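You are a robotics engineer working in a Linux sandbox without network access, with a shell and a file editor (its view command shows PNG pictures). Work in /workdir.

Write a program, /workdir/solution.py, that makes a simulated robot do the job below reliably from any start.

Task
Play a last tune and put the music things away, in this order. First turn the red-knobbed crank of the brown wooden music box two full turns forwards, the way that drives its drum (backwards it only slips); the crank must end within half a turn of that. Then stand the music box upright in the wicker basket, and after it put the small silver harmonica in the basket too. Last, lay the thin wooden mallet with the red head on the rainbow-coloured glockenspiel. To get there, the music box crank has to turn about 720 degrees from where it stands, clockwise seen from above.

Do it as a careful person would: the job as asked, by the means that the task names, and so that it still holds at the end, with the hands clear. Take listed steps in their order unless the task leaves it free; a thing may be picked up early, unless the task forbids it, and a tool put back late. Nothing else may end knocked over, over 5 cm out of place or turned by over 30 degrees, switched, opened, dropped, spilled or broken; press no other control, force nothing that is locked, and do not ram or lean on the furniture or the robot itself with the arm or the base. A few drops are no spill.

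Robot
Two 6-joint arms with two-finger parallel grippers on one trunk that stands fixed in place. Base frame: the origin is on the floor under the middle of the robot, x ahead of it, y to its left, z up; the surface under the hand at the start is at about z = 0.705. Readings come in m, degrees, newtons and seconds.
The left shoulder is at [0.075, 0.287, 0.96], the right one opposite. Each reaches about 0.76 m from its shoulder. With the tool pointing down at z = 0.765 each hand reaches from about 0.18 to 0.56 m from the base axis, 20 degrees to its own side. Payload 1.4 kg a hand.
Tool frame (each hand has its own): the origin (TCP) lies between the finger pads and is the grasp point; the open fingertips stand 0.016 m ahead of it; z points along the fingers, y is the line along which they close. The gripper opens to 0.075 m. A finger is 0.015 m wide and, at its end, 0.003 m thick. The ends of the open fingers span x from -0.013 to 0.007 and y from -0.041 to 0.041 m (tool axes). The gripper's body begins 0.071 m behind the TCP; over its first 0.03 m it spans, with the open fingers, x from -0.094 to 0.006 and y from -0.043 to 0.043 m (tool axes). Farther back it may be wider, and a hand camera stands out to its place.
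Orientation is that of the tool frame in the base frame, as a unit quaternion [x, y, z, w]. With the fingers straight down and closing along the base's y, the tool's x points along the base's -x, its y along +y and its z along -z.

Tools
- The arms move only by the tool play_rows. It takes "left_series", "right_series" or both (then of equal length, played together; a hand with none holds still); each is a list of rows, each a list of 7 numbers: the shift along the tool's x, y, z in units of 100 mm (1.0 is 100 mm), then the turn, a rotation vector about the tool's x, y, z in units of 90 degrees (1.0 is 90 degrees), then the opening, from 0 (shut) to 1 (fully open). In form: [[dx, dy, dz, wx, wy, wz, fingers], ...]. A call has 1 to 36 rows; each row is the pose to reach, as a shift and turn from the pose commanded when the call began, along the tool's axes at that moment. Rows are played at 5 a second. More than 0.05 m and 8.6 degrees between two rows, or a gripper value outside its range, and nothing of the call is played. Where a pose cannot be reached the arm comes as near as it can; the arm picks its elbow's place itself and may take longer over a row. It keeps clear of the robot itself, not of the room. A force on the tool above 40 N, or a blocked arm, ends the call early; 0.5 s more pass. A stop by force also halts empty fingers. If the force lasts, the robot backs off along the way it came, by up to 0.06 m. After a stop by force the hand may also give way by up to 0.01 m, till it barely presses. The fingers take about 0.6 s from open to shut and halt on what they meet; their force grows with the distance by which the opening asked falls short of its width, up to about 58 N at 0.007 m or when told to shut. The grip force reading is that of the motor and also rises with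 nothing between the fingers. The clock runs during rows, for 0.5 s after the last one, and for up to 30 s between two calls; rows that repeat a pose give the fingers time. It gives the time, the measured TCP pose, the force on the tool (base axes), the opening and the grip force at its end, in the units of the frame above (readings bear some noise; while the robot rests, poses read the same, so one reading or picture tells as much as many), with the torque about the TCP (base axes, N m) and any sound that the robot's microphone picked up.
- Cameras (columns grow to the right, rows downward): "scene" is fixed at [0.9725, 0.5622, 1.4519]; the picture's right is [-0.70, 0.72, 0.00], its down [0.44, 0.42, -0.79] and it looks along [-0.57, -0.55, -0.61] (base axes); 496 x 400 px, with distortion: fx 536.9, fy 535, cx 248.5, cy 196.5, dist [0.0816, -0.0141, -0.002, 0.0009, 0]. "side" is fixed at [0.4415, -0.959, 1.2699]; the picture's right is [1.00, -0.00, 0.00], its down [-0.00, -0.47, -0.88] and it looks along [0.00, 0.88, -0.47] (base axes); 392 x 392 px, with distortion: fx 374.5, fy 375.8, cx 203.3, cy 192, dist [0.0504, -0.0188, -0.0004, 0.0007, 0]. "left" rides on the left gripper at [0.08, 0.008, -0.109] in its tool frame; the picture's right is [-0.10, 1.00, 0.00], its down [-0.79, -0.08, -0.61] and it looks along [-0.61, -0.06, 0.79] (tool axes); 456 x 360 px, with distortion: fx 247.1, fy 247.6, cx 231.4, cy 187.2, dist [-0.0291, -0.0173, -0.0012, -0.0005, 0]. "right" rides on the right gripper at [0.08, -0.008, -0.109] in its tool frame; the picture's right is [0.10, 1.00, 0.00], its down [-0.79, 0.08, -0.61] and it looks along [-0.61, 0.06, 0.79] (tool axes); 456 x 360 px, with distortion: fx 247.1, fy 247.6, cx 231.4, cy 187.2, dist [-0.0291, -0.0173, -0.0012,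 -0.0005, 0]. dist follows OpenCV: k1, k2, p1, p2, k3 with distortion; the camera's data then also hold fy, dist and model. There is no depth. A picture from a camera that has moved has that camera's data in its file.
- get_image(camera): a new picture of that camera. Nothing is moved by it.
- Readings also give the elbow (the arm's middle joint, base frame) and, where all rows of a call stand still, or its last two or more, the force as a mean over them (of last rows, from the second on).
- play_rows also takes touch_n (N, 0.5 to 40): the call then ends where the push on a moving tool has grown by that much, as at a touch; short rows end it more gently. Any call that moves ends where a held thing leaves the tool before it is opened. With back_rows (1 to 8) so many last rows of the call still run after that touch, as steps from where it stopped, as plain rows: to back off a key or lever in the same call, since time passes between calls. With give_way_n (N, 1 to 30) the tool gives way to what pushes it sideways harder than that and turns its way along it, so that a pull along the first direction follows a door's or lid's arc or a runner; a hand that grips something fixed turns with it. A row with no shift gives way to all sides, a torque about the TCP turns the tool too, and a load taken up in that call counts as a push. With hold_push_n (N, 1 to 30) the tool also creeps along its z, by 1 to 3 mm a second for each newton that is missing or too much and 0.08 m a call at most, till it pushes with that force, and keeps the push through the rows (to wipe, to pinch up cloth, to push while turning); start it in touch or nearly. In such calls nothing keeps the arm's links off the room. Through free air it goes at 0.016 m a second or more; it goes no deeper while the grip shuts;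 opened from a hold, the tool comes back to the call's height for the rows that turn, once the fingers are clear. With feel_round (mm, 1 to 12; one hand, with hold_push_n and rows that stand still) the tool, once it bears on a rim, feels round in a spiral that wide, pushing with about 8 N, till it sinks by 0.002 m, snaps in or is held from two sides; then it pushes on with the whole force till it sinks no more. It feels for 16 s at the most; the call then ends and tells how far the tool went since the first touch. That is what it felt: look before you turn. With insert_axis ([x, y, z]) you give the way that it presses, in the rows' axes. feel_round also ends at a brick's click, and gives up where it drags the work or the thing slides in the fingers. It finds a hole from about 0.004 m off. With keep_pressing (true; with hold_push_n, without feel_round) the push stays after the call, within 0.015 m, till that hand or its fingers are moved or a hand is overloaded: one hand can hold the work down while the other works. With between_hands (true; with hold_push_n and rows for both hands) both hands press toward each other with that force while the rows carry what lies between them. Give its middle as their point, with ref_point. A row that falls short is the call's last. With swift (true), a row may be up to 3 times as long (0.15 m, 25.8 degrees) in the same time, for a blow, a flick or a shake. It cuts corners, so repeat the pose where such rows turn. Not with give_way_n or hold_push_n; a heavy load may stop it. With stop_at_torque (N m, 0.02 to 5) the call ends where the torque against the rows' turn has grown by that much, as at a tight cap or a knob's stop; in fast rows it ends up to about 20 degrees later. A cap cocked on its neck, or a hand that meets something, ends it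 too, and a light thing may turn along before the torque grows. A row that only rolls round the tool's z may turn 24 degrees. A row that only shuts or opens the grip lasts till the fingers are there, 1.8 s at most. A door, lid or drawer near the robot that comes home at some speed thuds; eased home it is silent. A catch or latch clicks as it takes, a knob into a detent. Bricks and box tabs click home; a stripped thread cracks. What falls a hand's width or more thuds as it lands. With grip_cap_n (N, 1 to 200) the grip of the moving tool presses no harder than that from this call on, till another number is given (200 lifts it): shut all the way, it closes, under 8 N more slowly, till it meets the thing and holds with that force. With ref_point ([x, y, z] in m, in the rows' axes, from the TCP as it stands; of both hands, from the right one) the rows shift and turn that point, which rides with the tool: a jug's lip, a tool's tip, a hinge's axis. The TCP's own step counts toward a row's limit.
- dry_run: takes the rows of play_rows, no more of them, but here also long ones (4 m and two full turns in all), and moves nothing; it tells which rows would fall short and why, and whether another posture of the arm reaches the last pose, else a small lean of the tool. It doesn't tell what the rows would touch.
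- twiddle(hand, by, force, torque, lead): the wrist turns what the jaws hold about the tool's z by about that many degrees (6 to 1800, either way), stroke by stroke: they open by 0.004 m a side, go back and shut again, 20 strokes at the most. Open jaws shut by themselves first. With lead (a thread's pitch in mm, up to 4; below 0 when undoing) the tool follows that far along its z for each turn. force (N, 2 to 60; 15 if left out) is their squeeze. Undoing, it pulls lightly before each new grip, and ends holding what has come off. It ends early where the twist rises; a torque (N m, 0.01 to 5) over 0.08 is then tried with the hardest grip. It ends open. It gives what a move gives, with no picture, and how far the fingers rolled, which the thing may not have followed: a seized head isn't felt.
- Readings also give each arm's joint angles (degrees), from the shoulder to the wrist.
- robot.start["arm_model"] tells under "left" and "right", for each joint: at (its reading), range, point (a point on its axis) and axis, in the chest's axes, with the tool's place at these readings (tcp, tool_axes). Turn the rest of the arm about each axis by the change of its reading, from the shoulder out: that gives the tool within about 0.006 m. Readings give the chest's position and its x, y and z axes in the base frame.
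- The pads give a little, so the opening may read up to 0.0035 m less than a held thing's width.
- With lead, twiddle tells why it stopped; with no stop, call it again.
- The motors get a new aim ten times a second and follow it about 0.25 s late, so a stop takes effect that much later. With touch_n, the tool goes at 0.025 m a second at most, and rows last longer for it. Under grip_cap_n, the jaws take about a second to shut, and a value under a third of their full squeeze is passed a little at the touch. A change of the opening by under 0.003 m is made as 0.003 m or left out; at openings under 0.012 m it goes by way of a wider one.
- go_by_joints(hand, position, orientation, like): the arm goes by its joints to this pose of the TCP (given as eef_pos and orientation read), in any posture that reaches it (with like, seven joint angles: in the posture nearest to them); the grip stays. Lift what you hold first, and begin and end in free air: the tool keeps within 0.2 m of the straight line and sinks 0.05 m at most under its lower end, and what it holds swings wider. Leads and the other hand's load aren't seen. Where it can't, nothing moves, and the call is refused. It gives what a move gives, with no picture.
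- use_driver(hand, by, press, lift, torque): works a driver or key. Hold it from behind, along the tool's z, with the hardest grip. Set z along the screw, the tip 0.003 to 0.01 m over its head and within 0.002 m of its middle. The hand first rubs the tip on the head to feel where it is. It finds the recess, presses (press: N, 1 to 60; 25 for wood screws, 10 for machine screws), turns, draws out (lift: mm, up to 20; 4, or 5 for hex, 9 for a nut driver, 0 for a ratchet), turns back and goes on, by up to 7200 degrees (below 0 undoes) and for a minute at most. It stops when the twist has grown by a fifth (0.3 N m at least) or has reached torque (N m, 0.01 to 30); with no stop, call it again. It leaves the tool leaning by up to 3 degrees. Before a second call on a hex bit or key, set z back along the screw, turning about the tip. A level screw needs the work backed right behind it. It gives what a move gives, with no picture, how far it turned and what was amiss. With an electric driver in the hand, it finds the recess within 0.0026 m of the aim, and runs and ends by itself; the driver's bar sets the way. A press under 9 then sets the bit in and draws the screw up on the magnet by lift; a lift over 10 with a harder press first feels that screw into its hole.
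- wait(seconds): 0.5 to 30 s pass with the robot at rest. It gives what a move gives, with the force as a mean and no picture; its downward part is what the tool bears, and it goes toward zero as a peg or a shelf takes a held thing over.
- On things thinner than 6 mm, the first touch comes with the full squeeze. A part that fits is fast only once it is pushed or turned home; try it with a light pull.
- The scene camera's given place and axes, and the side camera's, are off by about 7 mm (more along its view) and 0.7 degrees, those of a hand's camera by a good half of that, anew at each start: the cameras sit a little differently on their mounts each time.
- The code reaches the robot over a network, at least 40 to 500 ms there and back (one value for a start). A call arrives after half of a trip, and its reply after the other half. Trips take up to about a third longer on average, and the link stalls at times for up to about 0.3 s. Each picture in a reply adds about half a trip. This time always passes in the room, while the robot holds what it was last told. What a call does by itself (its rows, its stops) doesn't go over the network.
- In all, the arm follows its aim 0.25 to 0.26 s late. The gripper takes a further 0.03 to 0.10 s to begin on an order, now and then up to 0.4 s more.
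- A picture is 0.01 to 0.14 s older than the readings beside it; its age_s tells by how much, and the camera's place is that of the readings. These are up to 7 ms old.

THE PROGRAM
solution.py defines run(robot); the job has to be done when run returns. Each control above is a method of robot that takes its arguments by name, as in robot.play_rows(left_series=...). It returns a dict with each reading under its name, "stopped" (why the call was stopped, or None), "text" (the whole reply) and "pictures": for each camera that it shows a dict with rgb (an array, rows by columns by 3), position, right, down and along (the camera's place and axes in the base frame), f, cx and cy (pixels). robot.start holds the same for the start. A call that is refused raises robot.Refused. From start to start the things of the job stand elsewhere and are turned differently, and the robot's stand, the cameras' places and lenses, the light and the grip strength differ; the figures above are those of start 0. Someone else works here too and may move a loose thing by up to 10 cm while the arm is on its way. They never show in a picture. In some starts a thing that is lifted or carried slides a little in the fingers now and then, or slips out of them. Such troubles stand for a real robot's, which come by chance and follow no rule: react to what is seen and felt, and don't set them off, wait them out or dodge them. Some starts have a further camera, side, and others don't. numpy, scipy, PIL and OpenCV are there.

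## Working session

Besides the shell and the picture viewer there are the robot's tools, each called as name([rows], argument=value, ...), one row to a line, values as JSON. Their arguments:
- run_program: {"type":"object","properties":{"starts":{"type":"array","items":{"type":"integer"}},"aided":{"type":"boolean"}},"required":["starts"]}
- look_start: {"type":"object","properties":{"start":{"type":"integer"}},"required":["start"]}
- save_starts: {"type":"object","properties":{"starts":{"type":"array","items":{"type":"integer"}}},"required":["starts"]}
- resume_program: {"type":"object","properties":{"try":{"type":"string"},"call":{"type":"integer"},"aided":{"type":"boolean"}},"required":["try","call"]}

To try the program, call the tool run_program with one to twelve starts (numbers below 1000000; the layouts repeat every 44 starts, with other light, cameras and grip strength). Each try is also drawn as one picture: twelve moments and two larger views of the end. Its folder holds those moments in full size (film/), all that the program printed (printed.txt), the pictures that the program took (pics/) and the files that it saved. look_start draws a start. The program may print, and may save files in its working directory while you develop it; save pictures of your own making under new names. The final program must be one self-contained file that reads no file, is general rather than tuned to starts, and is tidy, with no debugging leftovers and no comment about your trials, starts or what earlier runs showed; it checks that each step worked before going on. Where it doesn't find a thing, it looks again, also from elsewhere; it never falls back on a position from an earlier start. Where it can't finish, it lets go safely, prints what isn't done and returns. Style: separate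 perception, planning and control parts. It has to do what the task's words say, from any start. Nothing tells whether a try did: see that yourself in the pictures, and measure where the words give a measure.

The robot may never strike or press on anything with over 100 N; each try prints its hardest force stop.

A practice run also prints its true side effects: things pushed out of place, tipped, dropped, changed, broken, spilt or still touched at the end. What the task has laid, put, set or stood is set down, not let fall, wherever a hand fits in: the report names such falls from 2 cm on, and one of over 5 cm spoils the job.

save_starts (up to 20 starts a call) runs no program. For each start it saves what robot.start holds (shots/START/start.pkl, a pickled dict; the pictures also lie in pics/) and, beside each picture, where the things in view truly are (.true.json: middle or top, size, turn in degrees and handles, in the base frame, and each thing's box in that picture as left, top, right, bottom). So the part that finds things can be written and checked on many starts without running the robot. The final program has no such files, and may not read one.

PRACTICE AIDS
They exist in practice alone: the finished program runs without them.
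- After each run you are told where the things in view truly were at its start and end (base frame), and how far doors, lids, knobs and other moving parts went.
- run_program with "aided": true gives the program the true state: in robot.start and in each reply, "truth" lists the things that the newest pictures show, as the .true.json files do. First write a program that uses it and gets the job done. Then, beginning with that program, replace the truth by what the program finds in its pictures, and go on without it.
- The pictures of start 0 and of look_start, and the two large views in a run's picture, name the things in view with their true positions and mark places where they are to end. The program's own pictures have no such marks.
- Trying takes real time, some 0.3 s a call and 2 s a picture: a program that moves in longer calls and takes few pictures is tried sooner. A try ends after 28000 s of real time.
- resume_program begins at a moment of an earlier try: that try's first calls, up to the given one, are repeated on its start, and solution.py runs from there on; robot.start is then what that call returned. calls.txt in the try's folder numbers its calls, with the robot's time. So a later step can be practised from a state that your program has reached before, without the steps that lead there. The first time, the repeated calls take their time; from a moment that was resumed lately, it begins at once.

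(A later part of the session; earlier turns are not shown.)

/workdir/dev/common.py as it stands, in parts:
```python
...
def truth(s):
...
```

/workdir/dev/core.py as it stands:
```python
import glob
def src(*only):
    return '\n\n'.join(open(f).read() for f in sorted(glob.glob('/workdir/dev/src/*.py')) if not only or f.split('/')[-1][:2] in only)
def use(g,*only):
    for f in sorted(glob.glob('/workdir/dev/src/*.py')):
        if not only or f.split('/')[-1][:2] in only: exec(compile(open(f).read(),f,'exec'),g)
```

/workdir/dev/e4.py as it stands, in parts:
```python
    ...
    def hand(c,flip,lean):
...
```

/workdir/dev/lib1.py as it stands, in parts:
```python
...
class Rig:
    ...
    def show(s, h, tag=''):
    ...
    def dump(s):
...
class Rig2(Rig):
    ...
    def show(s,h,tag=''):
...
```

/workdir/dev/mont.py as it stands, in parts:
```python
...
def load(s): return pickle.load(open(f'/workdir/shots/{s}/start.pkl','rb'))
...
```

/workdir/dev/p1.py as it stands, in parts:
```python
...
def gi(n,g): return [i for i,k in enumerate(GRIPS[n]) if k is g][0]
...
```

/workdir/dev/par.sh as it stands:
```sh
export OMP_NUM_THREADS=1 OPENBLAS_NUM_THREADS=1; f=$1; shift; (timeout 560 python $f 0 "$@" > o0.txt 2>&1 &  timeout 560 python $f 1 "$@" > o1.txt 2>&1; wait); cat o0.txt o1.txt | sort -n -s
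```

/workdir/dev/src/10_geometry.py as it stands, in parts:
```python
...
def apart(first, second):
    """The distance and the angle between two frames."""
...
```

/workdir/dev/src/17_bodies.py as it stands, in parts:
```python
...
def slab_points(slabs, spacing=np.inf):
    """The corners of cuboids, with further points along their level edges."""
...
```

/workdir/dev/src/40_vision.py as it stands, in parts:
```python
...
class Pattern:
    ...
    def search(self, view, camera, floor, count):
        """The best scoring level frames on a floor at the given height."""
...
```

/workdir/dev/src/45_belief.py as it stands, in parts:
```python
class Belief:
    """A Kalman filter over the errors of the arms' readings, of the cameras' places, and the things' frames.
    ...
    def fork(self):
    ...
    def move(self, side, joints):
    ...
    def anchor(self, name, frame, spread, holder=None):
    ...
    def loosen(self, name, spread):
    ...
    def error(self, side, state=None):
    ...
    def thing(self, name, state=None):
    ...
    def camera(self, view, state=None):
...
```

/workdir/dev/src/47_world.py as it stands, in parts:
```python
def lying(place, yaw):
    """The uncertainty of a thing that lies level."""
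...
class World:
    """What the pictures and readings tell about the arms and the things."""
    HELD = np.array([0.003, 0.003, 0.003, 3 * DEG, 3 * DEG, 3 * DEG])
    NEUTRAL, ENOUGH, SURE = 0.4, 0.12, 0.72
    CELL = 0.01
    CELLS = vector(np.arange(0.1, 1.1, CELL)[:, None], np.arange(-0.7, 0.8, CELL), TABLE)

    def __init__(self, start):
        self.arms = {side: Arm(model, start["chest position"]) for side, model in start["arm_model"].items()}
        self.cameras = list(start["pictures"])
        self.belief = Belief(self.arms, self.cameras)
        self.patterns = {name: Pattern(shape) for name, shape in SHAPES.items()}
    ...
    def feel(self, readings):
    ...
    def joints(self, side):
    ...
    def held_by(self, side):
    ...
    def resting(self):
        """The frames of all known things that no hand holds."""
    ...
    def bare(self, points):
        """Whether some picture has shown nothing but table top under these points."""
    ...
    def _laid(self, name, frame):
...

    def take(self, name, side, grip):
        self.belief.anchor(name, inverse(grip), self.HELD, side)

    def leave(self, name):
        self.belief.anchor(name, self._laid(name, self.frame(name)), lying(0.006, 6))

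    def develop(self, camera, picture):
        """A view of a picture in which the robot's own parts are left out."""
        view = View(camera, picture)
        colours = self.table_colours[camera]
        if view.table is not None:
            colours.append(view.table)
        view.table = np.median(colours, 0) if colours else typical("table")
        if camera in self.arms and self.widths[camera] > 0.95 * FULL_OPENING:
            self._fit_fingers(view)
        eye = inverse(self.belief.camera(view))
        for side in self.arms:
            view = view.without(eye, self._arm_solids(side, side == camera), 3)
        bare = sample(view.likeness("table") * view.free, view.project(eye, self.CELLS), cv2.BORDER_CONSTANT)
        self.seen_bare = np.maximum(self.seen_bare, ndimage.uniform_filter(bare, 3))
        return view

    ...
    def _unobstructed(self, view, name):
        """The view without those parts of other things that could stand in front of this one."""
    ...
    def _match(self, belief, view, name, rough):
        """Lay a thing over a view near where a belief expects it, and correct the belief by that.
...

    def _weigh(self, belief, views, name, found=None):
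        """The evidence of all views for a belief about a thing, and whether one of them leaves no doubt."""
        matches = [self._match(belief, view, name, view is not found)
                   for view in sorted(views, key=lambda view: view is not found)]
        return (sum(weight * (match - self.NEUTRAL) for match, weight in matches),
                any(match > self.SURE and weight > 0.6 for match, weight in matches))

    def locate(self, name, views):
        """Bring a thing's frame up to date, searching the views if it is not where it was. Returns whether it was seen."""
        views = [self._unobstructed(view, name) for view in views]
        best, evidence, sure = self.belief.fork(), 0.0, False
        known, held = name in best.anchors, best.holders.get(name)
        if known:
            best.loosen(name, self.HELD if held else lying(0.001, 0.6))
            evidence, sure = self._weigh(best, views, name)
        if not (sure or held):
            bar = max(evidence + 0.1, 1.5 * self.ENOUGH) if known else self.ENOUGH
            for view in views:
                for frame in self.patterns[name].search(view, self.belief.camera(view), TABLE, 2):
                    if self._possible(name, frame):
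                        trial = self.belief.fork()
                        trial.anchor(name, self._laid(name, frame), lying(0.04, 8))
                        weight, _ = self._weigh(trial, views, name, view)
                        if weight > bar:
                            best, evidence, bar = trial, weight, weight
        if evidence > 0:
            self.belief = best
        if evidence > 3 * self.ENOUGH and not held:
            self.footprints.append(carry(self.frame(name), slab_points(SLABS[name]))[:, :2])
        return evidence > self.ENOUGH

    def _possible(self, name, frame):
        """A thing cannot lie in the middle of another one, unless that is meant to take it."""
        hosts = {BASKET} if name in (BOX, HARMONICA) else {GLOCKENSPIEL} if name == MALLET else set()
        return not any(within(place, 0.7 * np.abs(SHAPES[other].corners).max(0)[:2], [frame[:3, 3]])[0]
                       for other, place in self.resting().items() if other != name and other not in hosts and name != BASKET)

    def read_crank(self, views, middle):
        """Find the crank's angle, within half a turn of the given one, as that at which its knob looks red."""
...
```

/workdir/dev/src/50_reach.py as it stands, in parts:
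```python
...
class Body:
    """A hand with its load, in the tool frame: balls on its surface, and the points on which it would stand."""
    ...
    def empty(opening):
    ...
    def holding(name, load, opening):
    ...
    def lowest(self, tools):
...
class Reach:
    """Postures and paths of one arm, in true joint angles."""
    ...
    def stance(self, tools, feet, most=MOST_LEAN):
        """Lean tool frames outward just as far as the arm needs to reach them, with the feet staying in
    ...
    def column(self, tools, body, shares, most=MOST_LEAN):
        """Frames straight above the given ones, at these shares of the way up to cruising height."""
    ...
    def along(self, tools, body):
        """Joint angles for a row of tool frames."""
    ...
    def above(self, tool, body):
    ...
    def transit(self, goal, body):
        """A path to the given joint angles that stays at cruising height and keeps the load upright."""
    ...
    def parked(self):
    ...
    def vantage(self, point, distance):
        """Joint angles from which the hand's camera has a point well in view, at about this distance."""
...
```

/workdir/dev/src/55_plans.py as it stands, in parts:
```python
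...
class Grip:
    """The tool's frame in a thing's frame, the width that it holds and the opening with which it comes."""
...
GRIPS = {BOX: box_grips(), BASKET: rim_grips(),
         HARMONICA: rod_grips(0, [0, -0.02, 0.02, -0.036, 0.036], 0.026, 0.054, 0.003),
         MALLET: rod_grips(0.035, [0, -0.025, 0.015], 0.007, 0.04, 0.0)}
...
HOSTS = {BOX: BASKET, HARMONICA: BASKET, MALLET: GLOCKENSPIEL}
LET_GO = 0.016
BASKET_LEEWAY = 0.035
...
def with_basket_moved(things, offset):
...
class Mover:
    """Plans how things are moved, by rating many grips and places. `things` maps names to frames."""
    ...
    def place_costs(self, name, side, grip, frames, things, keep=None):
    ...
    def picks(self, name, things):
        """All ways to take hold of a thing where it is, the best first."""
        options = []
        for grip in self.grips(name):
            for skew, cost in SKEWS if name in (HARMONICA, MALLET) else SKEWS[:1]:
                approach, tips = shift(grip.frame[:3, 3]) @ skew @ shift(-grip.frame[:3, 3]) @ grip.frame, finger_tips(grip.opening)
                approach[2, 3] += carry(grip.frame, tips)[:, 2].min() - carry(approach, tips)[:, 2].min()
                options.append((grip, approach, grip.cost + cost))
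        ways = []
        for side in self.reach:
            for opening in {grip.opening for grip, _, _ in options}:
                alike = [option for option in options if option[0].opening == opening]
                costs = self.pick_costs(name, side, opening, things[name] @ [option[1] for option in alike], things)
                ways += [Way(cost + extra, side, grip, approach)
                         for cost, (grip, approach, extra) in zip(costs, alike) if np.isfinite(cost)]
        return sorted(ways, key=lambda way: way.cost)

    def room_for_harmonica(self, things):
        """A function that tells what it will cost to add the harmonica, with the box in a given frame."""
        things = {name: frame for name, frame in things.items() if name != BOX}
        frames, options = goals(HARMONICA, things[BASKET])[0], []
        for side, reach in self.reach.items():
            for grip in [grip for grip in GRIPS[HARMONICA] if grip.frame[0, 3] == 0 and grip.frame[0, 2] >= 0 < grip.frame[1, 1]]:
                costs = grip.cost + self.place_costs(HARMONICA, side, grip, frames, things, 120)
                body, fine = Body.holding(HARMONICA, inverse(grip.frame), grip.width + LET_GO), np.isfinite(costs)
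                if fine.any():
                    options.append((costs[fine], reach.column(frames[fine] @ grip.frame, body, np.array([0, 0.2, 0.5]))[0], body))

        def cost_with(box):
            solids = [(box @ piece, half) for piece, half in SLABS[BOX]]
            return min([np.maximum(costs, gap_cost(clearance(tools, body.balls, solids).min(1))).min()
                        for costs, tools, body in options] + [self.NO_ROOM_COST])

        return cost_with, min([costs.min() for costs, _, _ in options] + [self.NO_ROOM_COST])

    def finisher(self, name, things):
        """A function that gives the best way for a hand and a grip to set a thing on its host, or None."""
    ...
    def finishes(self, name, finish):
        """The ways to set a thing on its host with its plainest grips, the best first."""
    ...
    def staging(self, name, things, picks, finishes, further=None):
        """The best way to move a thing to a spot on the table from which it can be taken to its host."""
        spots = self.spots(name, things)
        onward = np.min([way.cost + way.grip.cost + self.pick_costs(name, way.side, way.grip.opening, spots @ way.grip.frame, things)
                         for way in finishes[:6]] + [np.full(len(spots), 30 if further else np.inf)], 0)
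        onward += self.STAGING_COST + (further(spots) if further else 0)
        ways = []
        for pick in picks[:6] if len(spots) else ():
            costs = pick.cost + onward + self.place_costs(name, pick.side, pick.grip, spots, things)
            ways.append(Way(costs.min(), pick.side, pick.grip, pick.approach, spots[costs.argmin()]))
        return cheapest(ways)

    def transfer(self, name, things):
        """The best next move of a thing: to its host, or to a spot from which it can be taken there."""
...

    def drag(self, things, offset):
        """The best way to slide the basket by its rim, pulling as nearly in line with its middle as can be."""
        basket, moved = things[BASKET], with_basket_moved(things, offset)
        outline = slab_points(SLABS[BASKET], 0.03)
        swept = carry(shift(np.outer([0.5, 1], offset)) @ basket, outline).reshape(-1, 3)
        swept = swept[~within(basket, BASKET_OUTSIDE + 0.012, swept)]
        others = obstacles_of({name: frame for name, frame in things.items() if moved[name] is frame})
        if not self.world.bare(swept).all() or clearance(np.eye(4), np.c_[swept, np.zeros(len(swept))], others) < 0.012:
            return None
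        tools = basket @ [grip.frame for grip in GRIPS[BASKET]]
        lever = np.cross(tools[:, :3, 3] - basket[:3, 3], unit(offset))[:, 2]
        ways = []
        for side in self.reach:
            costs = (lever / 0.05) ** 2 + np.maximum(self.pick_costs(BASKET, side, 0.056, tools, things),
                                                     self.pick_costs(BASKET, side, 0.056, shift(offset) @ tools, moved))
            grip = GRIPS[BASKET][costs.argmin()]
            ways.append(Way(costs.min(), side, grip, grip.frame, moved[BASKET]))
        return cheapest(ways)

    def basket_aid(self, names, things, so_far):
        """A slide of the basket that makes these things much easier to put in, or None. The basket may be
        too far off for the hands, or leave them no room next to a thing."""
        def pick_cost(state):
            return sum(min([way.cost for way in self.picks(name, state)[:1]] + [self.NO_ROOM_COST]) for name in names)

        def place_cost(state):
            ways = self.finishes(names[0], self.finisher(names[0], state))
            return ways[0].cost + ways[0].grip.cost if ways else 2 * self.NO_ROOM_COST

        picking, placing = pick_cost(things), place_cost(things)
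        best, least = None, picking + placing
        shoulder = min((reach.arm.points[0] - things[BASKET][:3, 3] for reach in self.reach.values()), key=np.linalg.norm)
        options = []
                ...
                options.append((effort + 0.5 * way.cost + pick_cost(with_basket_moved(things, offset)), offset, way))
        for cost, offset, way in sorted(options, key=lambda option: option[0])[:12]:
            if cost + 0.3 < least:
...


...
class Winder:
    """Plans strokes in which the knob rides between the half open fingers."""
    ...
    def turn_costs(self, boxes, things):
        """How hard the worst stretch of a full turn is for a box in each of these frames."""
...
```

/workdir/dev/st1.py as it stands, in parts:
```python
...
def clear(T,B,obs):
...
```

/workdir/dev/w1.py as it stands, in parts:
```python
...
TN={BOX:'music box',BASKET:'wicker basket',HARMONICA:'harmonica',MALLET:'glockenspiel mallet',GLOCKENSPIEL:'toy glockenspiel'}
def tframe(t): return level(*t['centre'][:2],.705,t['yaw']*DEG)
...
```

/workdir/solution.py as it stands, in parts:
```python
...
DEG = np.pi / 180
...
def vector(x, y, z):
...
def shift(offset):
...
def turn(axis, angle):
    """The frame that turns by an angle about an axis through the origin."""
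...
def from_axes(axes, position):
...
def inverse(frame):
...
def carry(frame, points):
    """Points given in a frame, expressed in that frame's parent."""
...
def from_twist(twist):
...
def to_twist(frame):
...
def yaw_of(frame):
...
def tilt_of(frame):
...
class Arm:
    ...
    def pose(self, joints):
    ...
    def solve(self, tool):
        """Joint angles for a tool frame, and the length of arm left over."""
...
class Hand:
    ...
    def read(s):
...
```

```bash
cd /workdir/dev; cat > src/60_control.py <<'E'
# ======================================================================================
# Control
# ======================================================================================

class Setback(Exception):
    """A step did not go as planned; it may be tried anew."""


class Unfinished(Exception):
    """The job cannot be taken further."""


class Rig:
    """Moves the arms and takes pictures, and passes all that they tell on to the world."""
    FRICTION = np.radians([0.25, 0.7, 0.35, 0.28, 0.4, 0.33])
    ROW_UNITS = np.repeat([10, 2 / np.pi], 3)
    MOST_ROWS = 36

    def __init__(self, robot, world):
        self.robot, self.world = robot, world
        self.leads = {side: np.zeros(6) for side in world.arms}
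        self.openings = dict.fromkeys(world.arms, 1.0)

    def _play(self, side, twists, **options):
        rows = [[*(twist * self.ROW_UNITS).tolist(), self.openings[side]] for twist in twists]
        try:
            readings = self.robot.play_rows(**{f"{side}_series": rows}, **options)
        except self.robot.Refused as refusal:
            raise Setback(f"a move was refused: {refusal}") from None
        self.world.feel(readings)
        if readings["stopped"]:
            self.leads[side] = np.zeros(6)
            raise Setback(f"the {side} arm was stopped: {readings['stopped']}")

    def follow(self, side, path, stride=0.04):
        """Go through a row of true joint angles, starting from where the arm is read to be. The commands lead
        each joint by as much as friction holds it back."""
        arm, belief = self.world.arms[side], self.world.belief
        path = np.vstack([belief.joints[side], (path - belief.error(side)).clip(arm.low + DEG, arm.high - DEG)])
        path = resample(path, np.abs(np.diff(path, axis=0)).max(1) / 0.005)
        leads = [self.leads[side]]
        for step in np.diff(path, axis=0):
            leads.append(np.clip(leads[-1] + 3 * step, -self.FRICTION, self.FRICTION))
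        self.leads[side], commands = leads[-1], path + leads
        distance, angle = apart(arm.pose(commands[:-1]), arm.pose(commands[1:]))
        commands = resample(commands, np.maximum(distance / stride, angle / min(8 * DEG, 5 * stride)))
        tools = arm.pose(np.vstack([commands, commands[-1]]))
        for first in range(0, len(tools) - 1, self.MOST_ROWS):
            self._play(side, to_twist(inverse(tools[first]) @ tools[first + 1:first + 1 + self.MOST_ROWS]))
        if apart(arm.pose(path[-1]), arm.pose(belief.joints[side]))[0] > 0.035:
            raise Setback(f"the {side} arm fell short")

    def settle(self, side, joints, tolerance=0.002):
        """Take out what is left between the tool and the place that these joint angles give it."""
        for _ in range(2):
            if apart(self.world.arms[side].pose(joints), self.world.tool(side))[0] > tolerance:
                self.follow(side, [joints], 0.01)

    def aim_fingers(self, side, width):
        """Have the fingers go to a width during the next move."""
        self.openings[side] = min(width / FULL_OPENING, 1.0)

    def fingers(self, side, width, force=200):
        self.aim_fingers(side, width)
        self._play(side, np.zeros((3, 6)), grip_cap_n=force)
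        return self.world.widths[side]

    def views(self, *cameras):
        return [self.world.develop(camera, self.robot.get_image(camera=camera)["pictures"][camera]) for camera in cameras]


def resample(path, lengths):
    """Points along a path, evenly spaced and at most 1 apart, given the length of each of its pieces."""
    marks = np.r_[0, np.cumsum(lengths + 1e-9)]
    places = np.linspace(0, marks[-1], int(marks[-1]) + 2)
    return np.stack([np.interp(places, marks, column) for column in path.T], 1)
E
cat > src/70_job.py <<'E'
class Job:
    """Does the steps in their order, looks whether each has worked, and tries again where it has not."""
    WINDING = -720 * DEG
    SLOW, LADEN = 0.01, 0.025

    def __init__(self, robot):
        self.world = World(robot.start)
        self.rig = Rig(robot, self.world)
        self.reach = {side: Reach(self.world, side) for side in self.world.arms}
        self.mover, self.winder = Mover(self.world, self.reach), Winder(self.reach)
        self.fixed = [camera for camera in self.world.cameras if camera not in self.reach]
        self.first_views = [self.world.develop(*item) for item in robot.start["pictures"].items()]
        self.out, self.side = set(self.reach), None
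        self.carried, self.crank_goal = None, None
        self.basket_offset, self.basket_moves = np.zeros(3), 0

    def steps(self):
        return [("turning the crank twice", self.wind, 18),
                ("standing the music box in the basket", lambda: self.put(BOX), 12),
                ("putting the harmonica in the basket", lambda: self.put(HARMONICA), 12),
                ("sliding the basket back to its place", self.return_basket, 5),
                ("laying the mallet on the glockenspiel", lambda: self.put(MALLET), 12)]

    def do(self):
        steps = self.steps()
        try:
            for name in (BASKET, GLOCKENSPIEL, BOX, HARMONICA, MALLET):
                self.world.locate(name, self.first_views)
            while steps:
                self.persist(*steps[0][1:])
                steps.pop(0)
        except Unfinished as reason:
            print(f"Not done: {', '.join(words for words, _, _ in steps)} ({reason}).")
        try:
            self.persist(self.withdraw, 5)
        except Unfinished as reason:
            print(f"Not done: taking the hands away ({reason}).")

    def persist(self, step, tries):
        """Repeat a step until it reports that its aim is met."""
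        trouble = "it did not work out"
        for _ in range(tries):
            try:
                self.recover()
                if step():
                    return
            except Setback as setback:
                trouble = str(setback)
                print(f"Trying again: {trouble}.")
        raise Unfinished(trouble)

    # Looking

    def look_round(self, *needed):
        """Bring all things up to date. Those that are needed are sought with the hands' cameras if they don't show."""
        views = self.rig.views(*self.fixed, *self.out)
        missing = [name for name in SHAPES if not self.world.locate(name, views) and name in needed]
        for name in missing:
            self.seek(name)
        return views

    def seek(self, name):
        places = [self.world.frame(name)[:3, 3]] if name in self.world.belief.anchors else []
        places += [vector(x, y, TABLE) for y in (0.35, 0.05, -0.05, -0.35) for x in (0.33, 0.6)]
        for place in places:
            views = self.look_at("left" if place[1] > 0 else "right", place, 0.35)
            if self.world.locate(name, views + self.rig.views(*self.fixed), lost=True):
                return
        raise Unfinished(f"the {name} was not found")

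    def look_at(self, side, place, distance):
        self.travel(side, self.reach[side].vantage(place, distance), Body.empty(FULL_OPENING))
        return self.rig.views(side)

    def confirm(self, name, views, leeway, must_show=False):
        """Refine a thing's frame, and make sure that it is still about where it was."""
        before = self.world.frame(name)
        seen = self.world.locate(name, views)
        if not seen and not any(view.camera in self.fixed for view in views):
            seen = self.world.locate(name, views + self.rig.views(*self.fixed))
        distance, angle = apart(before, self.world.frame(name))
        if distance > leeway or angle > 8 * leeway:
            raise Setback(f"the {name} is not where it was")
        if must_show and not seen:
            self.seek(name)
            raise Setback(f"the {name} did not show")

    def read_crank(self, views, middle):
        for _ in range(2):
            if self.world.read_crank(views, middle):
                return
            views = self.look_at(self.side or "right", self.world.frame(BOX)[:3, 3], 0.3) + self.rig.views(*self.fixed)
            if not self.world.locate(BOX, views, lost=True):
                self.seek(BOX)
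        raise Setback("the knob did not show")

    # Moving

    def body(self, side):
        name = self.world.held_by(side)
        if name:
            return Body.holding(name, inverse(self.world.tool(side)) @ self.world.frame(name), self.world.widths[side] + LET_GO)
        return Body.empty(self.rig.openings[side] * FULL_OPENING)

    def rise(self, side):
        body, tool = self.body(side), self.world.tool(side)
        if body.lowest(tool) < CRUISE - 0.02:
            path = self.reach[side].column(tool, body, np.linspace(0, 1, 9)[1:])[0]
            self.rig.follow(side, self.world.arms[side].solve(path), 0.02)

    def park(self, side):
        self.rise(side)
        self.rig.aim_fingers(side, FULL_OPENING)
        self.rig.follow(side, self.reach[side].transit(self.reach[side].parked(), self.body(side)))
        self.out.discard(side)

    def travel(self, side, joints, body):
        """Bring one hand to a posture at cruising height, with the other one out of its way."""
        for other in self.out - {side}:
            self.park(other)
        self.out.add(side)
        self.side = side
        self.rise(side)
        self.rig.follow(side, self.reach[side].transit(joints, body), 0.04 if body.load is None else self.LADEN)

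    def descend(self, side, tool, body, height, stride):
        """Move over a tool frame, then straight down to this height above it."""
        reach = self.reach[side]
        now = self.world.tool(side)[2, 3] - reach.stance(tool, body.feet)[0][2, 3]
        path = reach.along(shift(np.outer(np.linspace(max(now, height), height, 9), Z)) @ tool, body)
        self.rig.follow(side, path, stride)
        return path[-1]

    def check_hold(self, side):
        name = self.world.held_by(side)
        if name and self.world.widths[side] < 0.6 * self.carried.grip.width - 0.002:
            self.world.leave(name, dropped=True)
            raise Setback(f"the {name} left the fingers")

    def recover(self):
        """Get back to where any step can begin: the hands high, and holding only what they are known to hold."""
        for side in self.out:
            self.check_hold(side)
            if not self.world.held_by(side) and self.rig.openings[side] == 0:
                self.rig.fingers(side, self.world.widths[side] + LET_GO)
            self.rise(side)

    def withdraw(self):
        for side in self.reach:
            if self.world.held_by(side):
                self.set_aside(self.world.held_by(side))
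        for side in list(self.out):
            self.park(side)
        return True

    # Taking and setting down

    def close_in(self, name, way):
        """Bring the open fingers around a thing, checking by eye at each stage."""
        side, body = way.side, Body.empty(way.grip.opening)
        self.rig.aim_fingers(side, way.grip.opening)
        self.travel(side, self.reach[side].above(self.world.frame(name) @ way.approach, body), body)
        self.confirm(name, self.rig.views(side), 0.025, must_show=True)
        for height, stride in ((0.035, 0.02), (0, self.SLOW)):
            self.descend(side, self.world.frame(name) @ way.approach, body, height, stride)
            self.confirm(name, self.rig.views(side), 0.012)
        self.rig.settle(side, self.reach[side].along(self.world.frame(name) @ way.approach, body))

    def pick(self, name, way):
        self.close_in(name, way)
        width = self.rig.fingers(way.side, 0)
        if not way.grip.width - 0.0065 < width < way.grip.width + 0.005:
            self.rig.fingers(way.side, way.grip.opening)
            raise Setback(f"the fingers did not shut on the {name} as they should")
        self.world.take(name, way.side, way.grip.frame)
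        self.carried = way
        self.rise(way.side)
        self.check_hold(way.side)
        self.world.locate(name, self.rig.views(way.side))

    def grip_as_seen(self, name):
        frame = inverse(self.world.frame(name)) @ self.world.tool(self.carried.side)
        return Grip(frame, self.carried.grip.width, self.carried.grip.opening)

    def carry_over(self, name, goal):
        side = self.carried.side
        body = self.body(side)
        self.travel(side, self.reach[side].above(goal @ self.grip_as_seen(name).frame, body), body)
        self.check_hold(side)

    def set_down(self, name, goal, host=None):
        """Lower a held thing until it stands, and let go. A goal on a host follows the host."""
        side = self.carried.side
        on_host = inverse(self.world.frame(host)) @ goal if host else None
        for height, stride in ((0.03, 0.015), (-0.004 - 0.008 * (name == BOX), 0.006)):
            goal = self.world.frame(host) @ on_host if host else goal
            self.descend(side, goal @ self.grip_as_seen(name).frame, self.body(side), height, stride)
            self.check_hold(side)
            if host and height > 0:
                self.confirm(host, self.rig.views(side, *self.fixed), 0.02)
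        self.rig.fingers(side, self.world.widths[side] + LET_GO)
        self.world.leave(name)
        self.rise(side)

    def set_aside(self, name, spot=None):
        """Stand a held thing on the table: at the given spot while that is free, else at the easiest one."""
        side = self.carried.side
        if spot is not None:
            self.carry_over(name, spot)
        self.look_round()
        things = {**self.world.resting(), name: self.world.frame(name)}
        spots = np.vstack([self.mover.spots(name, things)] + ([] if spot is None else [spot[None]]))
        costs = self.mover.place_costs(name, side, self.grip_as_seen(name), spots, things)
        if not np.isfinite(costs).any():
            raise Unfinished(f"there is no room to set the {name} down")
        if spot is None or not np.isfinite(costs[-1]):
            spot = spots[costs.argmin()]
            self.carry_over(name, spot)
        self.set_down(name, spot)

    def deliver(self, name):
        """Take a held thing to its host and set it down there, or aside if the host has no place within reach."""
        side, host = self.carried.side, HOSTS[name]
        goal = self.carried.goal
        for _ in range(3):
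            self.carry_over(name, goal)
            before = self.world.frame(host)
            self.look_round()
            way = self.mover.finisher(name, self.world.resting())(side, self.grip_as_seen(name), near=True)
            if not way:
                break
            goal = self.carried.goal = way.goal
            if apart(before, self.world.frame(host))[0] < 0.02:
                self.carry_over(name, goal)
                return self.set_down(name, goal, host)
        return self.set_aside(name)

    def slide_basket(self, way):
        offset, side = (way.goal - self.world.frame(BASKET))[:3, 3], way.side
        self.close_in(BASKET, way)
        if self.rig.fingers(side, 0, force=12) < 0.004:
            raise Setback("the fingers missed the basket's rim")
        before, body = self.world.frame(BASKET), Body.empty(way.grip.width)
        path = self.reach[side].along(shift(np.outer(np.linspace(0, 1, 9)[1:], offset)) @ before @ way.approach, body)
        start = self.world.tool(side)
        try:
            self.rig.follow(side, path, 0.006)
        finally:
            slid = (self.world.tool(side) - start)[:3, 3] * [1, 1, 0]
            self.world.slide(with_basket_moved(self.world.resting(), slid))
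            self.basket_offset += slid
        self.rig.fingers(side, way.grip.opening)
        self.rise(side)

    # The steps. Each does one piece of work and returns whether its aim is met.

    def wind(self):
        if self.world.held_by(self.side):
            return self.set_aside(BOX, self.carried.goal)
        if self.crank_goal is None:
            self.read_crank(self.look_round(BOX, BASKET), 0.0)
            self.crank_goal = self.world.crank + self.WINDING
        if abs(self.world.crank - self.crank_goal) < 14 * DEG:
            return True
        things = self.world.resting()
        stroke = self.winder.stroke(things, self.world.crank, self.crank_goal, self.side)
        if stroke and np.isfinite(self.winder.turn_costs(things[BOX][None], things)[0]):
            return self.turn_crank(stroke)
        way = self.mover.staging(BOX, things, self.mover.picks(BOX, things), self.mover.finishes(BOX, self.mover.finisher(BOX, things)),
                                 lambda spots: self.winder.turn_costs(spots, things))
        if not way:
            raise Unfinished("the crank is out of reach")
        return self.pick(BOX, way)

    def turn_crank(self, stroke):
        side, body, reach = stroke.side, self.winder.body, self.reach[stroke.side]

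        def tools(cranks):
            return self.winder.tools(self.world.frame(BOX), cranks, stroke.flip)

        self.rig.aim_fingers(side, self.winder.OPENING)
        self.travel(side, reach.above(tools(self.world.crank), body), body)
        views = self.rig.views(side)
        self.confirm(BOX, views, 0.025, must_show=True)
        if not self.world.read_crank(views, self.world.crank) or abs(self.world.crank - stroke.cranks[0]) > 12 * DEG:
            self.read_crank(views, self.world.crank)
            raise Setback("the knob is not where it was")
        self.descend(side, tools(self.world.crank), body, 0, self.SLOW)
        self.confirm(BOX, self.rig.views(side), 0.012)
        first, last = self.world.crank, stroke.cranks[-1]
        cranks = np.r_[np.linspace(first, last, len(stroke.cranks)), last + np.sign(first - last) * 8 * DEG]
        try:
            self.rig.follow(side, reach.along(tools(cranks), body), 0.024)
        finally:
            self.world.crank = (first + last) / 2
            self.world.belief.loosen(BOX, lying(0.003, 3))
        self.rise(side)
        views = self.rig.views(side)
        self.confirm(BOX, views, np.inf)
        self.read_crank(views, self.world.crank)

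    def put(self, name):
        host = HOSTS[name]
        if self.world.held_by(self.side):
            if self.carried.goal[2, 3] > TABLE + BASKET_FLOOR / 2:
                return self.deliver(name)
            return self.set_aside(name, self.carried.goal)
        views = self.look_round(name, host)
        if self.world.support(name, self.world.frame(name)[:3, 3])[0] == host:
            return True
        if name == BOX:
            self.read_crank(views, self.world.crank)
        things = self.world.resting()
        if host == BASKET and self.basket_moves < 3:
            names = [thing for thing in (BOX, HARMONICA)[name != BOX:] if thing in things]
            way = self.mover.basket_aid(names, things, self.basket_offset)
            if way:
                self.basket_moves += 1
                return self.slide_basket(way)
        way = self.mover.transfer(name, things)
        if not way:
            raise Unfinished(f"no hand can take the {name} to the {host}")
        return self.pick(name, way)

    def return_basket(self):
        if np.linalg.norm(self.basket_offset) <= BASKET_LEEWAY:
            return True
        self.look_round(BASKET)
        for share in (1.0, 0.75):
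            way = self.mover.drag(self.world.resting(), -share * self.basket_offset, known_free=True)
            if way:
                return self.slide_basket(way)
        raise Unfinished("no hand can slide the basket")


def run(robot):
    Job(robot).do()
E
python - <<'E'
p='/workdir/dev/src/47_world.py';s=open(p).read()
a=s.index('    def take(self');b=s.index('    def develop(self')
s=s[:a]+'''    def take(self, name, side, grip):
        """Attach a thing to a hand. The jaws centre it and line it up, but leave it where it is along their faces."""
        off = to_twist(inverse(self.tool(side)) @ self.frame(name) @ grip) * [1, 0, 1, 0, 1, 0]
        self.belief.anchor(name, from_twist(off) @ inverse(grip), self.HELD, side)

    def leave(self, name, dropped=False):
        self.belief.anchor(name, self._laid(name, self.frame(name)), lying(0.03, 20) if dropped else lying(0.006, 6))

    def slide(self, frames):
        for name, frame in frames.items():
            if not np.allclose(frame, self.frame(name)):
                self.belief.anchor(name, frame, lying(0.008, 4))

'''+s[b:]
a=s.index('    def _weigh(self');b=s.index('    def _possible(self')
s=s[:a]+'''    def _weigh(self, belief, views, name, found=None):
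        """The evidence of all views for a belief about a thing, and how much they count in all."""
        matches, weights = np.transpose([self._match(belief, view, name, view is not found)
                                         for view in sorted(views, key=lambda view: view is not found)])
        return weights @ (matches - self.NEUTRAL), weights.sum()

    def locate(self, name, views, lost=False):
        """Bring a thing's frame up to date, searching the views if it seems to be elsewhere. Returns whether it was seen."""
        views = [self._unobstructed(view, name) for view in views]
        best, evidence, weight = self.belief.fork(), 0.0, 0.0
        known, held = name in best.anchors, best.holders.get(name)
        if known:
            best.loosen(name, self.HELD if held else lying(0.001, 0.6))
            evidence, weight = self._weigh(best, views, name)
        doubtful = evidence < (self.SURE - self.NEUTRAL) * weight if weight > 0.25 else lost or not known
        if doubtful and not held:
            bar = max(evidence + 0.1, 1.5 * self.ENOUGH) if known else self.ENOUGH
            for view in views:
                for frame in self.patterns[name].search(view, self.belief.camera(view), TABLE, 2):
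                    if self._possible(name, frame):
                        trial = self.belief.fork()
                        trial.anchor(name, self._laid(name, frame), lying(0.04, 8))
                        support, _ = self._weigh(trial, views, name, view)
                        if support > bar:
                            best, evidence, bar = trial, support, support
        if evidence > 0:
            self._adopt(best, name)
        if evidence > 3 * self.ENOUGH and not held:
            self.footprints.append(carry(self.frame(name), slab_points(SLABS[name]))[:, :2])
        return evidence > self.ENOUGH

    def _adopt(self, belief, name):
        """Take over a belief. A thing that looks the same both ways round keeps the way it had."""
        if name in (BASKET, HARMONICA) and name in self.belief.anchors and apart(self.frame(name), belief.thing(name))[1] > np.pi / 2:
            belief.anchor(name, belief.thing(name) @ turn(Z, np.pi), lying(0.004, 2))
        self.belief = belief

'''+s[b:]
s=s.replace("0.4, 0.12, 0.72","0.4, 0.12, 0.68")
open(p,'w').write(s)
p='/workdir/dev/src/55_plans.py';s=open(p).read()
s=s.replace("def drag(self, things, offset):","def drag(self, things, offset, known_free=False):")
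s=s.replace("if not self.world.bare(swept).all() or clearance","if not (known_free or self.world.bare(swept).all()) or clearance")
s=s.replace('''                costs = grip.cost + self.place_costs(HARMONICA, side, grip, frames, things, 120)
                body, fine = Body.holding(HARMONICA, inverse(grip.frame), grip.width + LET_GO), np.isfinite(costs)
                if fine.any():
                    options.append((costs[fine], reach.column(frames[fine] @ grip.frame, body, np.array([0, 0.2, 0.5]))[0], body))''','''                costs = grip.cost + self.place_costs(HARMONICA, side, grip, frames, things, 200)
                body, fine = Body.holding(HARMONICA, inverse(grip.frame), grip.width + LET_GO), np.flatnonzero(costs < 6)[:50]
                if len(fine):
                    options.append((costs[fine], reach.column(frames[fine] @ grip.frame, body, np.array([0, 0.3]))[0], body))''')
s=s.replace("for cost, offset, way in sorted(options, key=lambda option: option[0])[:12]:","for cost, offset, way in sorted(options, key=lambda option: option[0])[:10]:")
open(p,'w').write(s)
E
cat > rec.py <<'E'


# ---- development only ----
import pickle, time, sys, traceback
_OUT = open('trace.txt', 'w') if 'REPLAY' not in globals() else sys.stdout
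_TN = {BOX:'music box',BASKET:'wicker basket',HARMONICA:'harmonica',MALLET:'glockenspiel mallet',GLOCKENSPIEL:'toy glockenspiel'}
class _Rec:
    def __init__(s, r): s.r, s.start, s.Refused, s.log, s.truth = r, r.start, r.Refused, [], {}
    def __getattr__(s, k):
        def f(**a):
            try: o = getattr(s.r, k)(**a)
            except s.r.Refused as e: s.log.append((k, a, str(e))); raise
            s.log.append((k, a, o))
            for t in o.get('truth', []): s.truth[t['name']] = t
            return o
        return f
_R = None
def _say(*a): print('%3d' % len(_R.log), *a, file=_OUT, flush=True)
def _f(F): return '(%.3f %.3f %.3f %.0f)' % (*F[:3, 3], yaw_of(F) / DEG)
def _hook(cls, name, show):
    g = getattr(cls, name)
    def h(self, *a, **k):
        t = time.process_time()
        o = g(self, *a, **k); m = show(self, o, *a, **k); t = time.process_time() - t
        if m: _say(name, m, '[%.0fs]' % t if t > 3 and cls is not Job else '')
        return o
    setattr(cls, name, h)
def _way(n, w): return 'None' if not w else '%s %s g%s%s cost %.1f %s' % (n, w.side, [i for i, g in enumerate(GRIPS[n]) if g is w.grip], '' if w.approach is None or np.allclose(w.approach, w.grip.frame) else '*', w.cost, _f(w.goal))
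_M = []
def _m(self, o, b, v, n, rough): _M.append('%s%s %.2f/%.1f' % (v.camera[:2], '' if rough else '!', *o))
def _loc(self, o, n, views, **k):
    t = _R.truth.get(_TN[n]); m = ' '.join(_M[:len(views)]) + (' +%d' % (len(_M) - len(views)) if len(_M) > len(views) else ''); _M.clear()
    if n not in self.belief.anchors: return n + ' unknown'
    F = self.frame(n); return '%s %s %s %s %s' % (n[:5], 'ok' if o else 'UNSEEN', _f(F), m, 'true (%.3f %.3f %.0f)' % (*t['centre'][:2], t['yaw']) if t else '')
_hook(World, '_match', _m); _hook(World, 'locate', _loc)
_hook(World, 'read_crank', lambda s, o, *a: '%s %s true %s' % (o, s.crank is not None and round(s.crank / DEG), _R.truth.get('music box crank', {}).get('now')))
_hook(Mover, 'transfer', lambda s, o, n, t: _way(n, o)); _hook(Mover, 'basket_aid', lambda s, o, *a: _way(BASKET, o))
_hook(Winder, 'stroke', lambda s, o, *a: o and '%s %.0f..%.0f flip %.0f' % (o.side, o.cranks[0] / DEG, o.cranks[-1] / DEG, o.flip))
_hook(Rig, 'fingers', lambda s, o, side, w, **k: '%s ask %.4f got %.4f' % (side, w, o))
def _fol(s, o, side, path, stride=.04):
    T = s.world.arms[side].pose(np.asarray(path)[-1]); N = s.world.tool(side); r = _R.log[-1][2]
    return '%s to %s lean %.0f off %s F %s w %.4f' % (side[0], _f(T), 180 - tilt_of(T) / DEG, ((N - T)[:3, 3] * 1000).round().astype(int).tolist(), np.round(r[side + '_wrist_force']).astype(int).tolist(), r[side + '_gripper_width'])
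_hook(Rig, 'follow', _fol)
_print = print
def print(*a, **k):
    if not k: _say('PRINT', *a)
    if k or 'REPLAY' not in globals(): _print(*a, **k)
_run = run
def run(robot):
    global _R
    _R = _Rec(robot)
    try: _run(_R)
    finally:
        if 'REPLAY' not in globals(): pickle.dump((robot.start, _R.log), open('log.pkl', 'wb')); _say('cpu %.0f' % time.process_time())
E
cat > build.sh <<'E'
cd /workdir/dev; python -c "
import core,sys
s=core.src().replace('\n\n\n\n','\n\n\n')
open('/workdir/solution.py','w').write(s+(open('rec.py').read() if len(sys.argv)<2 else ''))" $1; python -m py_compile ../solution.py; wc -l ../solution.py
E
cat > fake.py <<'E'
# kinematic stand-in to shake out code errors: ideal arm, no pictures (locate is stubbed)
from p1 import *
core.use(globals(),'60','70')
def go(s):
    d=load(s);T=truth(s)
    class Rb:
        start=d
        class Refused(Exception): pass
        def __init__(r): r.T={h:from_axes(Rotation.from_quat(d[h+'_orientation']).as_matrix().T,d[h+'_eef_pos']) for h in('left','right')};r.w={h:.075 for h in r.T};r.n=0;r.rows=0
        def play_rows(r,grip_cap_n=None,**k):
            (h,rows),=k.items();h=h.split('_')[0];R=np.array(rows);F=from_twist(R[:,:6]/Rig.ROW_UNITS);a,b=apart(np.vstack([np.eye(4)[None],F[:-1]]),F);r.n+=1;r.rows+=len(R)
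            assert a.max()<.05 and b.max()<8.6*DEG and len(R)<=36,(a.max(),b.max())
            r.T[h]=r.T[h]@F[-1];r.w[h]=R[-1,6]*.075 or J.grip.width
            return {'stopped':None,**{k:v for h in r.T for k,v in{h+'_orientation':Rotation.from_matrix(r.T[h][:3,:3]).as_quat(),h+'_eef_pos':r.T[h][:3,3],h+'_gripper_width':r.w[h]}.items()}}
    rb=Rb();J=Job(rb);W=J.world;W.belief=Belief(W.arms,W.cameras);W.feel(d);W.seen_bare[:]=1;W.crank=0.
    for n,k in TN.items(): W.belief.anchor(n,tframe(T[k]),lying(.001,1));W.footprints.append(carry(W.frame(n),slab_points(SLABS[n]))[:,:2])
    W.locate=lambda *a,**k:True;J.rig.views=lambda *c:[];W.read_crank=lambda v,m:True
    tc=J.turn_crank;ci=J.close_in;o=[]
    def t(st): tc(st);W.crank=st.cranks[-1]+Winder.LAG;o.append('%s%.0f'%(st.side[0],W.crank/DEG))
    def c(n,w): J.grip=w.grip;ci(n,w);o.append('%s %s%d:%.1f'%(n[:4],w.side[0],gi(n,w.grip),w.cost))
    J.turn_crank=t;J.close_in=c;t0=time.time();J.do();print(s,*o,'calls',rb.n,'rows',rb.rows,'%.0fs'%(time.time()-t0),flush=True)
for s in ([int(a) for a in sys.argv[2:]] or range(44))[int(sys.argv[1])::2]: go(s)
E
bash par.sh fake.py 28 11 1 9; bash build.sh
```

```text
Traceback (most recent call last):
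  File "/workdir/dev/fake.py", line 22, in <module>
    for s in ([int(a) for a in sys.argv[2:]] or range(44))[int(sys.argv[1])::2]: go(s)
                                                                                 ~~^^^
  File "/workdir/dev/fake.py", line 21, in go
    J.turn_crank=t;J.close_in=c;t0=time.time();J.do();print(s,*o,'calls',rb.n,'rows',rb.rows,'%.0fs'%(time.time()-t0),flush=True)
                                               ~~~~^^
  File "/workdir/dev/src/70_job.py", line 30, in do
    self.persist(*steps[0][1:])
    ~~~~~~~~~~~~^^^^^^^^^^^^^^^
  File "/workdir/dev/src/70_job.py", line 45, in persist
    if step():
       ~~~~^^
  File "/workdir/dev/src/70_job.py", line 259, in wind
    return self.set_aside(BOX, self.carried.goal)
                               ^^^^^^^^^^^^^^^^^
AttributeError: 'NoneType' object has no attribute 'goal'
Traceback (most recent call last):
  File "/workdir/dev/fake.py", line 22, in <module>
    for s in ([int(a) for a in sys.argv[2:]] or range(44))[int(sys.argv[1])::2]: go(s)
                                                                                 ~~^^^
  File "/workdir/dev/fake.py", line 21, in go
    J.turn_crank=t;J.close_in=c;t0=time.time();J.do();print(s,*o,'calls',rb.n,'rows',rb.rows,'%.0fs'%(time.time()-t0),flush=True)
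                                               ~~~~^^
  File "/workdir/dev/src/70_job.py", line 30, in do
    self.persist(*steps[0][1:])
    ~~~~~~~~~~~~^^^^^^^^^^^^^^^
  File "/workdir/dev/src/70_job.py", line 45, in persist
    if step():
       ~~~~^^
  File "/workdir/dev/src/70_job.py", line 259, in wind
    return self.set_aside(BOX, self.carried.goal)
                               ^^^^^^^^^^^^^^^^^
AttributeError: 'NoneType' object has no attribute 'goal'
1837 ../solution.py
```

```bash
cd /workdir/dev; python - <<'E'
p='/workdir/dev/src/70_job.py';s=open(p).read()
s=s.replace('self.out, self.side = set(self.reach), None','self.out, self.side = set(self.reach), "right"').replace('self.side or "right"','self.side')
s=s.replace('for side in self.out:','for side in sorted(self.out):').replace('for side in list(self.out)','for side in sorted(self.out)').replace('*self.fixed, *self.out)','*self.fixed, *sorted(self.out))')
open(p,'w').write(s)
p='/workdir/dev/src/55_plans.py';s=open(p).read()
s=s.replace('for opening in {grip.opening for grip, _, _ in options}:','for opening in sorted({grip.opening for grip, _, _ in options}):')
open(p,'w').write(s)
E
bash par.sh fake.py 28 11 1 9; bash build.sh; wc -l src/*
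```

```text
Traceback (most recent call last):
  File "/workdir/dev/fake.py", line 22, in <module>
    for s in ([int(a) for a in sys.argv[2:]] or range(44))[int(sys.argv[1])::2]: go(s)
                                                                                 ~~^^^
  File "/workdir/dev/fake.py", line 21, in go
    J.turn_crank=t;J.close_in=c;t0=time.time();J.do();print(s,*o,'calls',rb.n,'rows',rb.rows,'%.0fs'%(time.time()-t0),flush=True)
                                               ~~~~^^
  File "/workdir/dev/src/70_job.py", line 30, in do
    self.persist(*steps[0][1:])
    ~~~~~~~~~~~~^^^^^^^^^^^^^^^
  File "/workdir/dev/src/70_job.py", line 45, in persist
    if step():
       ~~~~^^
  File "/workdir/dev/src/70_job.py", line 269, in wind
    way = self.mover.staging(BOX, things, self.mover.picks(BOX, things), self.mover.finishes(BOX, self.mover.finisher(BOX, things)),
  File "/workdir/dev/src/55_plans.py", line 188, in staging
    onward += self.STAGING_COST + (further(spots) if further else 0)
numpy._core._exceptions._UFuncOutputCastingError: Cannot cast ufunc 'add' output from dtype('float64') to dtype('int64') with casting rule 'same_kind'
9 r-102 r-287 r-460 r-646 r-720 bask l58:0.3 musi r4:5.9 musi l4:3.1 harm l12:1.4 bask l54:1.2 mall r0:0.0 calls 95 rows 964 13s
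11 r-138 r-311 r-496 r-669 r-720 musi r0:3.5 musi l4:1.0 harm l0:0.1 mall r1:0.0 calls 71 rows 728 7s
28 r-96 r-287 r-454 r-646 r-720 musi l4:1.3 harm l9:0.7 mall r0:0.0 calls 63 rows 691 4s
1837 ../solution.py
   10 src/00_head.py
   99 src/10_geometry.py
  100 src/15_shapes.py
   52 src/17_bodies.py
   56 src/20_kinematics.py
  269 src/40_vision.py
   88 src/45_belief.py
  224 src/47_world.py
  156 src/50_reach.py
  294 src/55_plans.py
   76 src/60_control.py
  337 src/70_job.py
 1761 total
```

```bash
cd /workdir/dev; sed -i 's/30 if further else np.inf/30.0 if further else np.inf/' src/55_plans.py; bash build.sh
```

```text
1837 ../solution.py
```

run_program(starts=[28,11,17], aided=true)

```text
start 28: the program ran to its end; ended at 246 s after 135 calls; force stops 0; side effects: none; picture: runs/010_start28/film.png
truly, at the start (base frame, m): music box crank middle [0.33, -0.173, 0.812], turned to -0.0 degrees (shut 0.0, open 360.0); music box middle [0.376, -0.135, 0.744], turned -151.0 degrees; basket top [0.561, 0.233, 0.713], turned -41.0 degrees; harmonica middle [0.275, 0.062, 0.715], turned 95.0 degrees; wicker basket middle [0.561, 0.233, 0.77], turned -41.0 degrees; glockenspiel mallet middle [0.379, -0.359, 0.713], turned 75.0 degrees; toy glockenspiel middle [0.51, -0.45, 0.718], turned -90.0 degrees; music box drum middle [0.387, -0.141, 0.769], turned to 0.0 degrees (shut 0.0, open 360.0)
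truly, at the end (base frame, m): music box crank middle [0.535, 0.33, 0.82], turned to 722.4 degrees (shut 0.0, open 360.0); music box middle [0.504, 0.279, 0.752], turned 50.0 degrees; basket top [0.561, 0.233, 0.713], turned -41.0 degrees; harmonica middle [0.58, 0.172, 0.723], turned 142.0 degrees; wicker basket middle [0.561, 0.233, 0.77], turned -41.0 degrees; glockenspiel mallet middle [0.511, -0.466, 0.738], turned 89.0 degrees; toy glockenspiel middle [0.51, -0.45, 0.718], turned -90.0 degrees
truly, parts that move: music box crank turns from 0 (shut) to 360 (open) degrees: -0 at the start, -0 to 722.4 on the way, 722.4 at the end; music box drum turns from 0 (shut) to 360 (open) degrees: 0 at the start, 0 to 40.1 on the way, 40.1 at the end; middle birch drawer slides from 0 (shut) to 304 (open) mm: 0 at the start, 0 to 0 on the way, 0 at the end; left birch drawer slides from 0 (shut) to 304 (open) mm: 0 at the start, 0 to 0 on the way, 0 at the end; shape sorter lid turns from 0 (shut) to 115 (open) degrees: -0 at the start, -0 to -0 on the way, -0 at the end
Trying again: the left arm fell short.
Trying again: the left arm fell short.

start 11: the program ran to its end; ended at 253 s after 151 calls; force stops 0; side effects: none; picture: runs/010_start11/film.png
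truly, at the start (base frame, m): music box crank middle [0.478, -0.15, 0.812], turned to -0.0 degrees (shut 0.0, open 360.0); music box middle [0.454, -0.204, 0.744], turned 55.0 degrees; basket top [0.53, 0.207, 0.713], turned -161.0 degrees; harmonica middle [0.287, -0.056, 0.715], turned -68.0 degrees; wicker basket middle [0.53, 0.207, 0.77], turned -161.0 degrees; glockenspiel mallet middle [0.359, -0.443, 0.713], turned 132.0 degrees; toy glockenspiel middle [0.51, -0.468, 0.718], turned -90.0 degrees; music box drum middle [0.441, -0.204, 0.769], turned to 0.0 degrees (shut 0.0, open 360.0)
truly, at the end (base frame, m): music box crank middle [0.424, 0.232, 0.82], turned to 704.7 degrees (shut 0.0, open 360.0); music box middle [0.46, 0.183, 0.752], turned 108.0 degrees; basket top [0.53, 0.207, 0.713], turned -161.0 degrees; harmonica middle [0.587, 0.212, 0.723], turned 35.0 degrees; wicker basket middle [0.53, 0.207, 0.77], turned -161.0 degrees; glockenspiel mallet middle [0.512, -0.487, 0.738], turned 91.0 degrees; toy glockenspiel middle [0.51, -0.468, 0.718], turned -90.0 degrees
truly, parts that move: music box crank turns from 0 (shut) to 360 (open) degrees: -0 at the start, -0 to 706.5 on the way, 704.7 at the end; music box drum turns from 0 (shut) to 360 (open) degrees: 0 at the start, 0 to 39.3 on the way, 39.3 at the end; middle birch drawer slides from 0 (shut) to 304 (open) mm: 0 at the start, 0 to 0 on the way, 0 at the end; left birch drawer slides from 0 (shut) to 304 (open) mm: 0 at the start, 0 to 0 on the way, 0 at the end; top grey drawer slides from 0 (shut) to 296 (open) mm: 0 at the start, 0 to 0 on the way, 0 at the end; right birch drawer slides from 0 (shut) to 304 (open) mm: 0 at the start, 0 to 0 on the way, 0 at the end; shape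 sorter lid turns from 0 (shut) to 115 (open) degrees: -0 at the start, -0 to -0 on the way, -0 at the end
Trying again: the music box is not where it was.
Trying again: the knob is not where it was.
Trying again: the left arm was stopped: stopped in row 9 (left hand): the held thing left the tool; the commanded pose is now the measured one.
Trying again: the harmonica left the fingers.

start 17: the program ran to its end; ended at 251 s after 129 calls; force stops 0; side effects: none; picture: runs/010_start17/film.png
truly, at the start (base frame, m): music box crank middle [0.39, 0.07, 0.812], turned to -0.0 degrees (shut 0.0, open 360.0); music box middle [0.335, 0.048, 0.744], turned 11.0 degrees; basket top [0.57, 0.276, 0.713], turned -89.0 degrees; harmonica middle [0.259, 0.33, 0.715], turned -111.0 degrees; wicker basket middle [0.57, 0.276, 0.77], turned -89.0 degrees; glockenspiel mallet middle [0.236, -0.188, 0.713], turned 86.0 degrees; toy glockenspiel middle [0.431, -0.299, 0.718], turned -100.0 degrees; music box drum middle [0.326, 0.057, 0.769], turned to 0.0 degrees (shut 0.0, open 360.0); blue stacking ring middle [0.585, -0.048, 0.714], turned -90.0 degrees
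truly, at the end (base frame, m): music box crank middle [0.529, 0.277, 0.82], turned to 721.7 degrees (shut 0.0, open 360.0); music box middle [0.541, 0.219, 0.752], turned 92.0 degrees; basket top [0.57, 0.276, 0.713], turned -89.0 degrees; harmonica middle [0.622, 0.324, 0.723], turned -89.0 degrees; wicker basket middle [0.57, 0.276, 0.77], turned -89.0 degrees; glockenspiel mallet middle [0.433, -0.285, 0.738], turned -100.0 degrees; toy glockenspiel middle [0.431, -0.299, 0.718], turned -100.0 degrees
truly, parts that move: music box crank turns from 0 (shut) to 360 (open) degrees: -0 at the start, -0 to 721.7 on the way, 721.7 at the end; music box drum turns from 0 (shut) to 360 (open) degrees: 0 at the start, 0 to 40.1 on the way, 40.1 at the end; left birch drawer slides from 0 (shut) to 304 (open) mm: 0 at the start, 0 to 0 on the way, 0 at the end; middle birch drawer slides from 0 (shut) to 304 (open) mm: 0 at the start, 0 to 0 on the way, 0 at the end; top grey drawer slides from 0 (shut) to 296 (open) mm: 0 at the start, 0 to 0 on the way, 0 at the end; middle grey drawer slides from 0 (shut) to 296 (open) mm: 0 at the start, 0 to 0 on the way, 0 at the end; shape sorter lid turns from 0 (shut) to 115 (open) degrees: -0 at the start, -0 to -0 on the way, -0 at the end
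```

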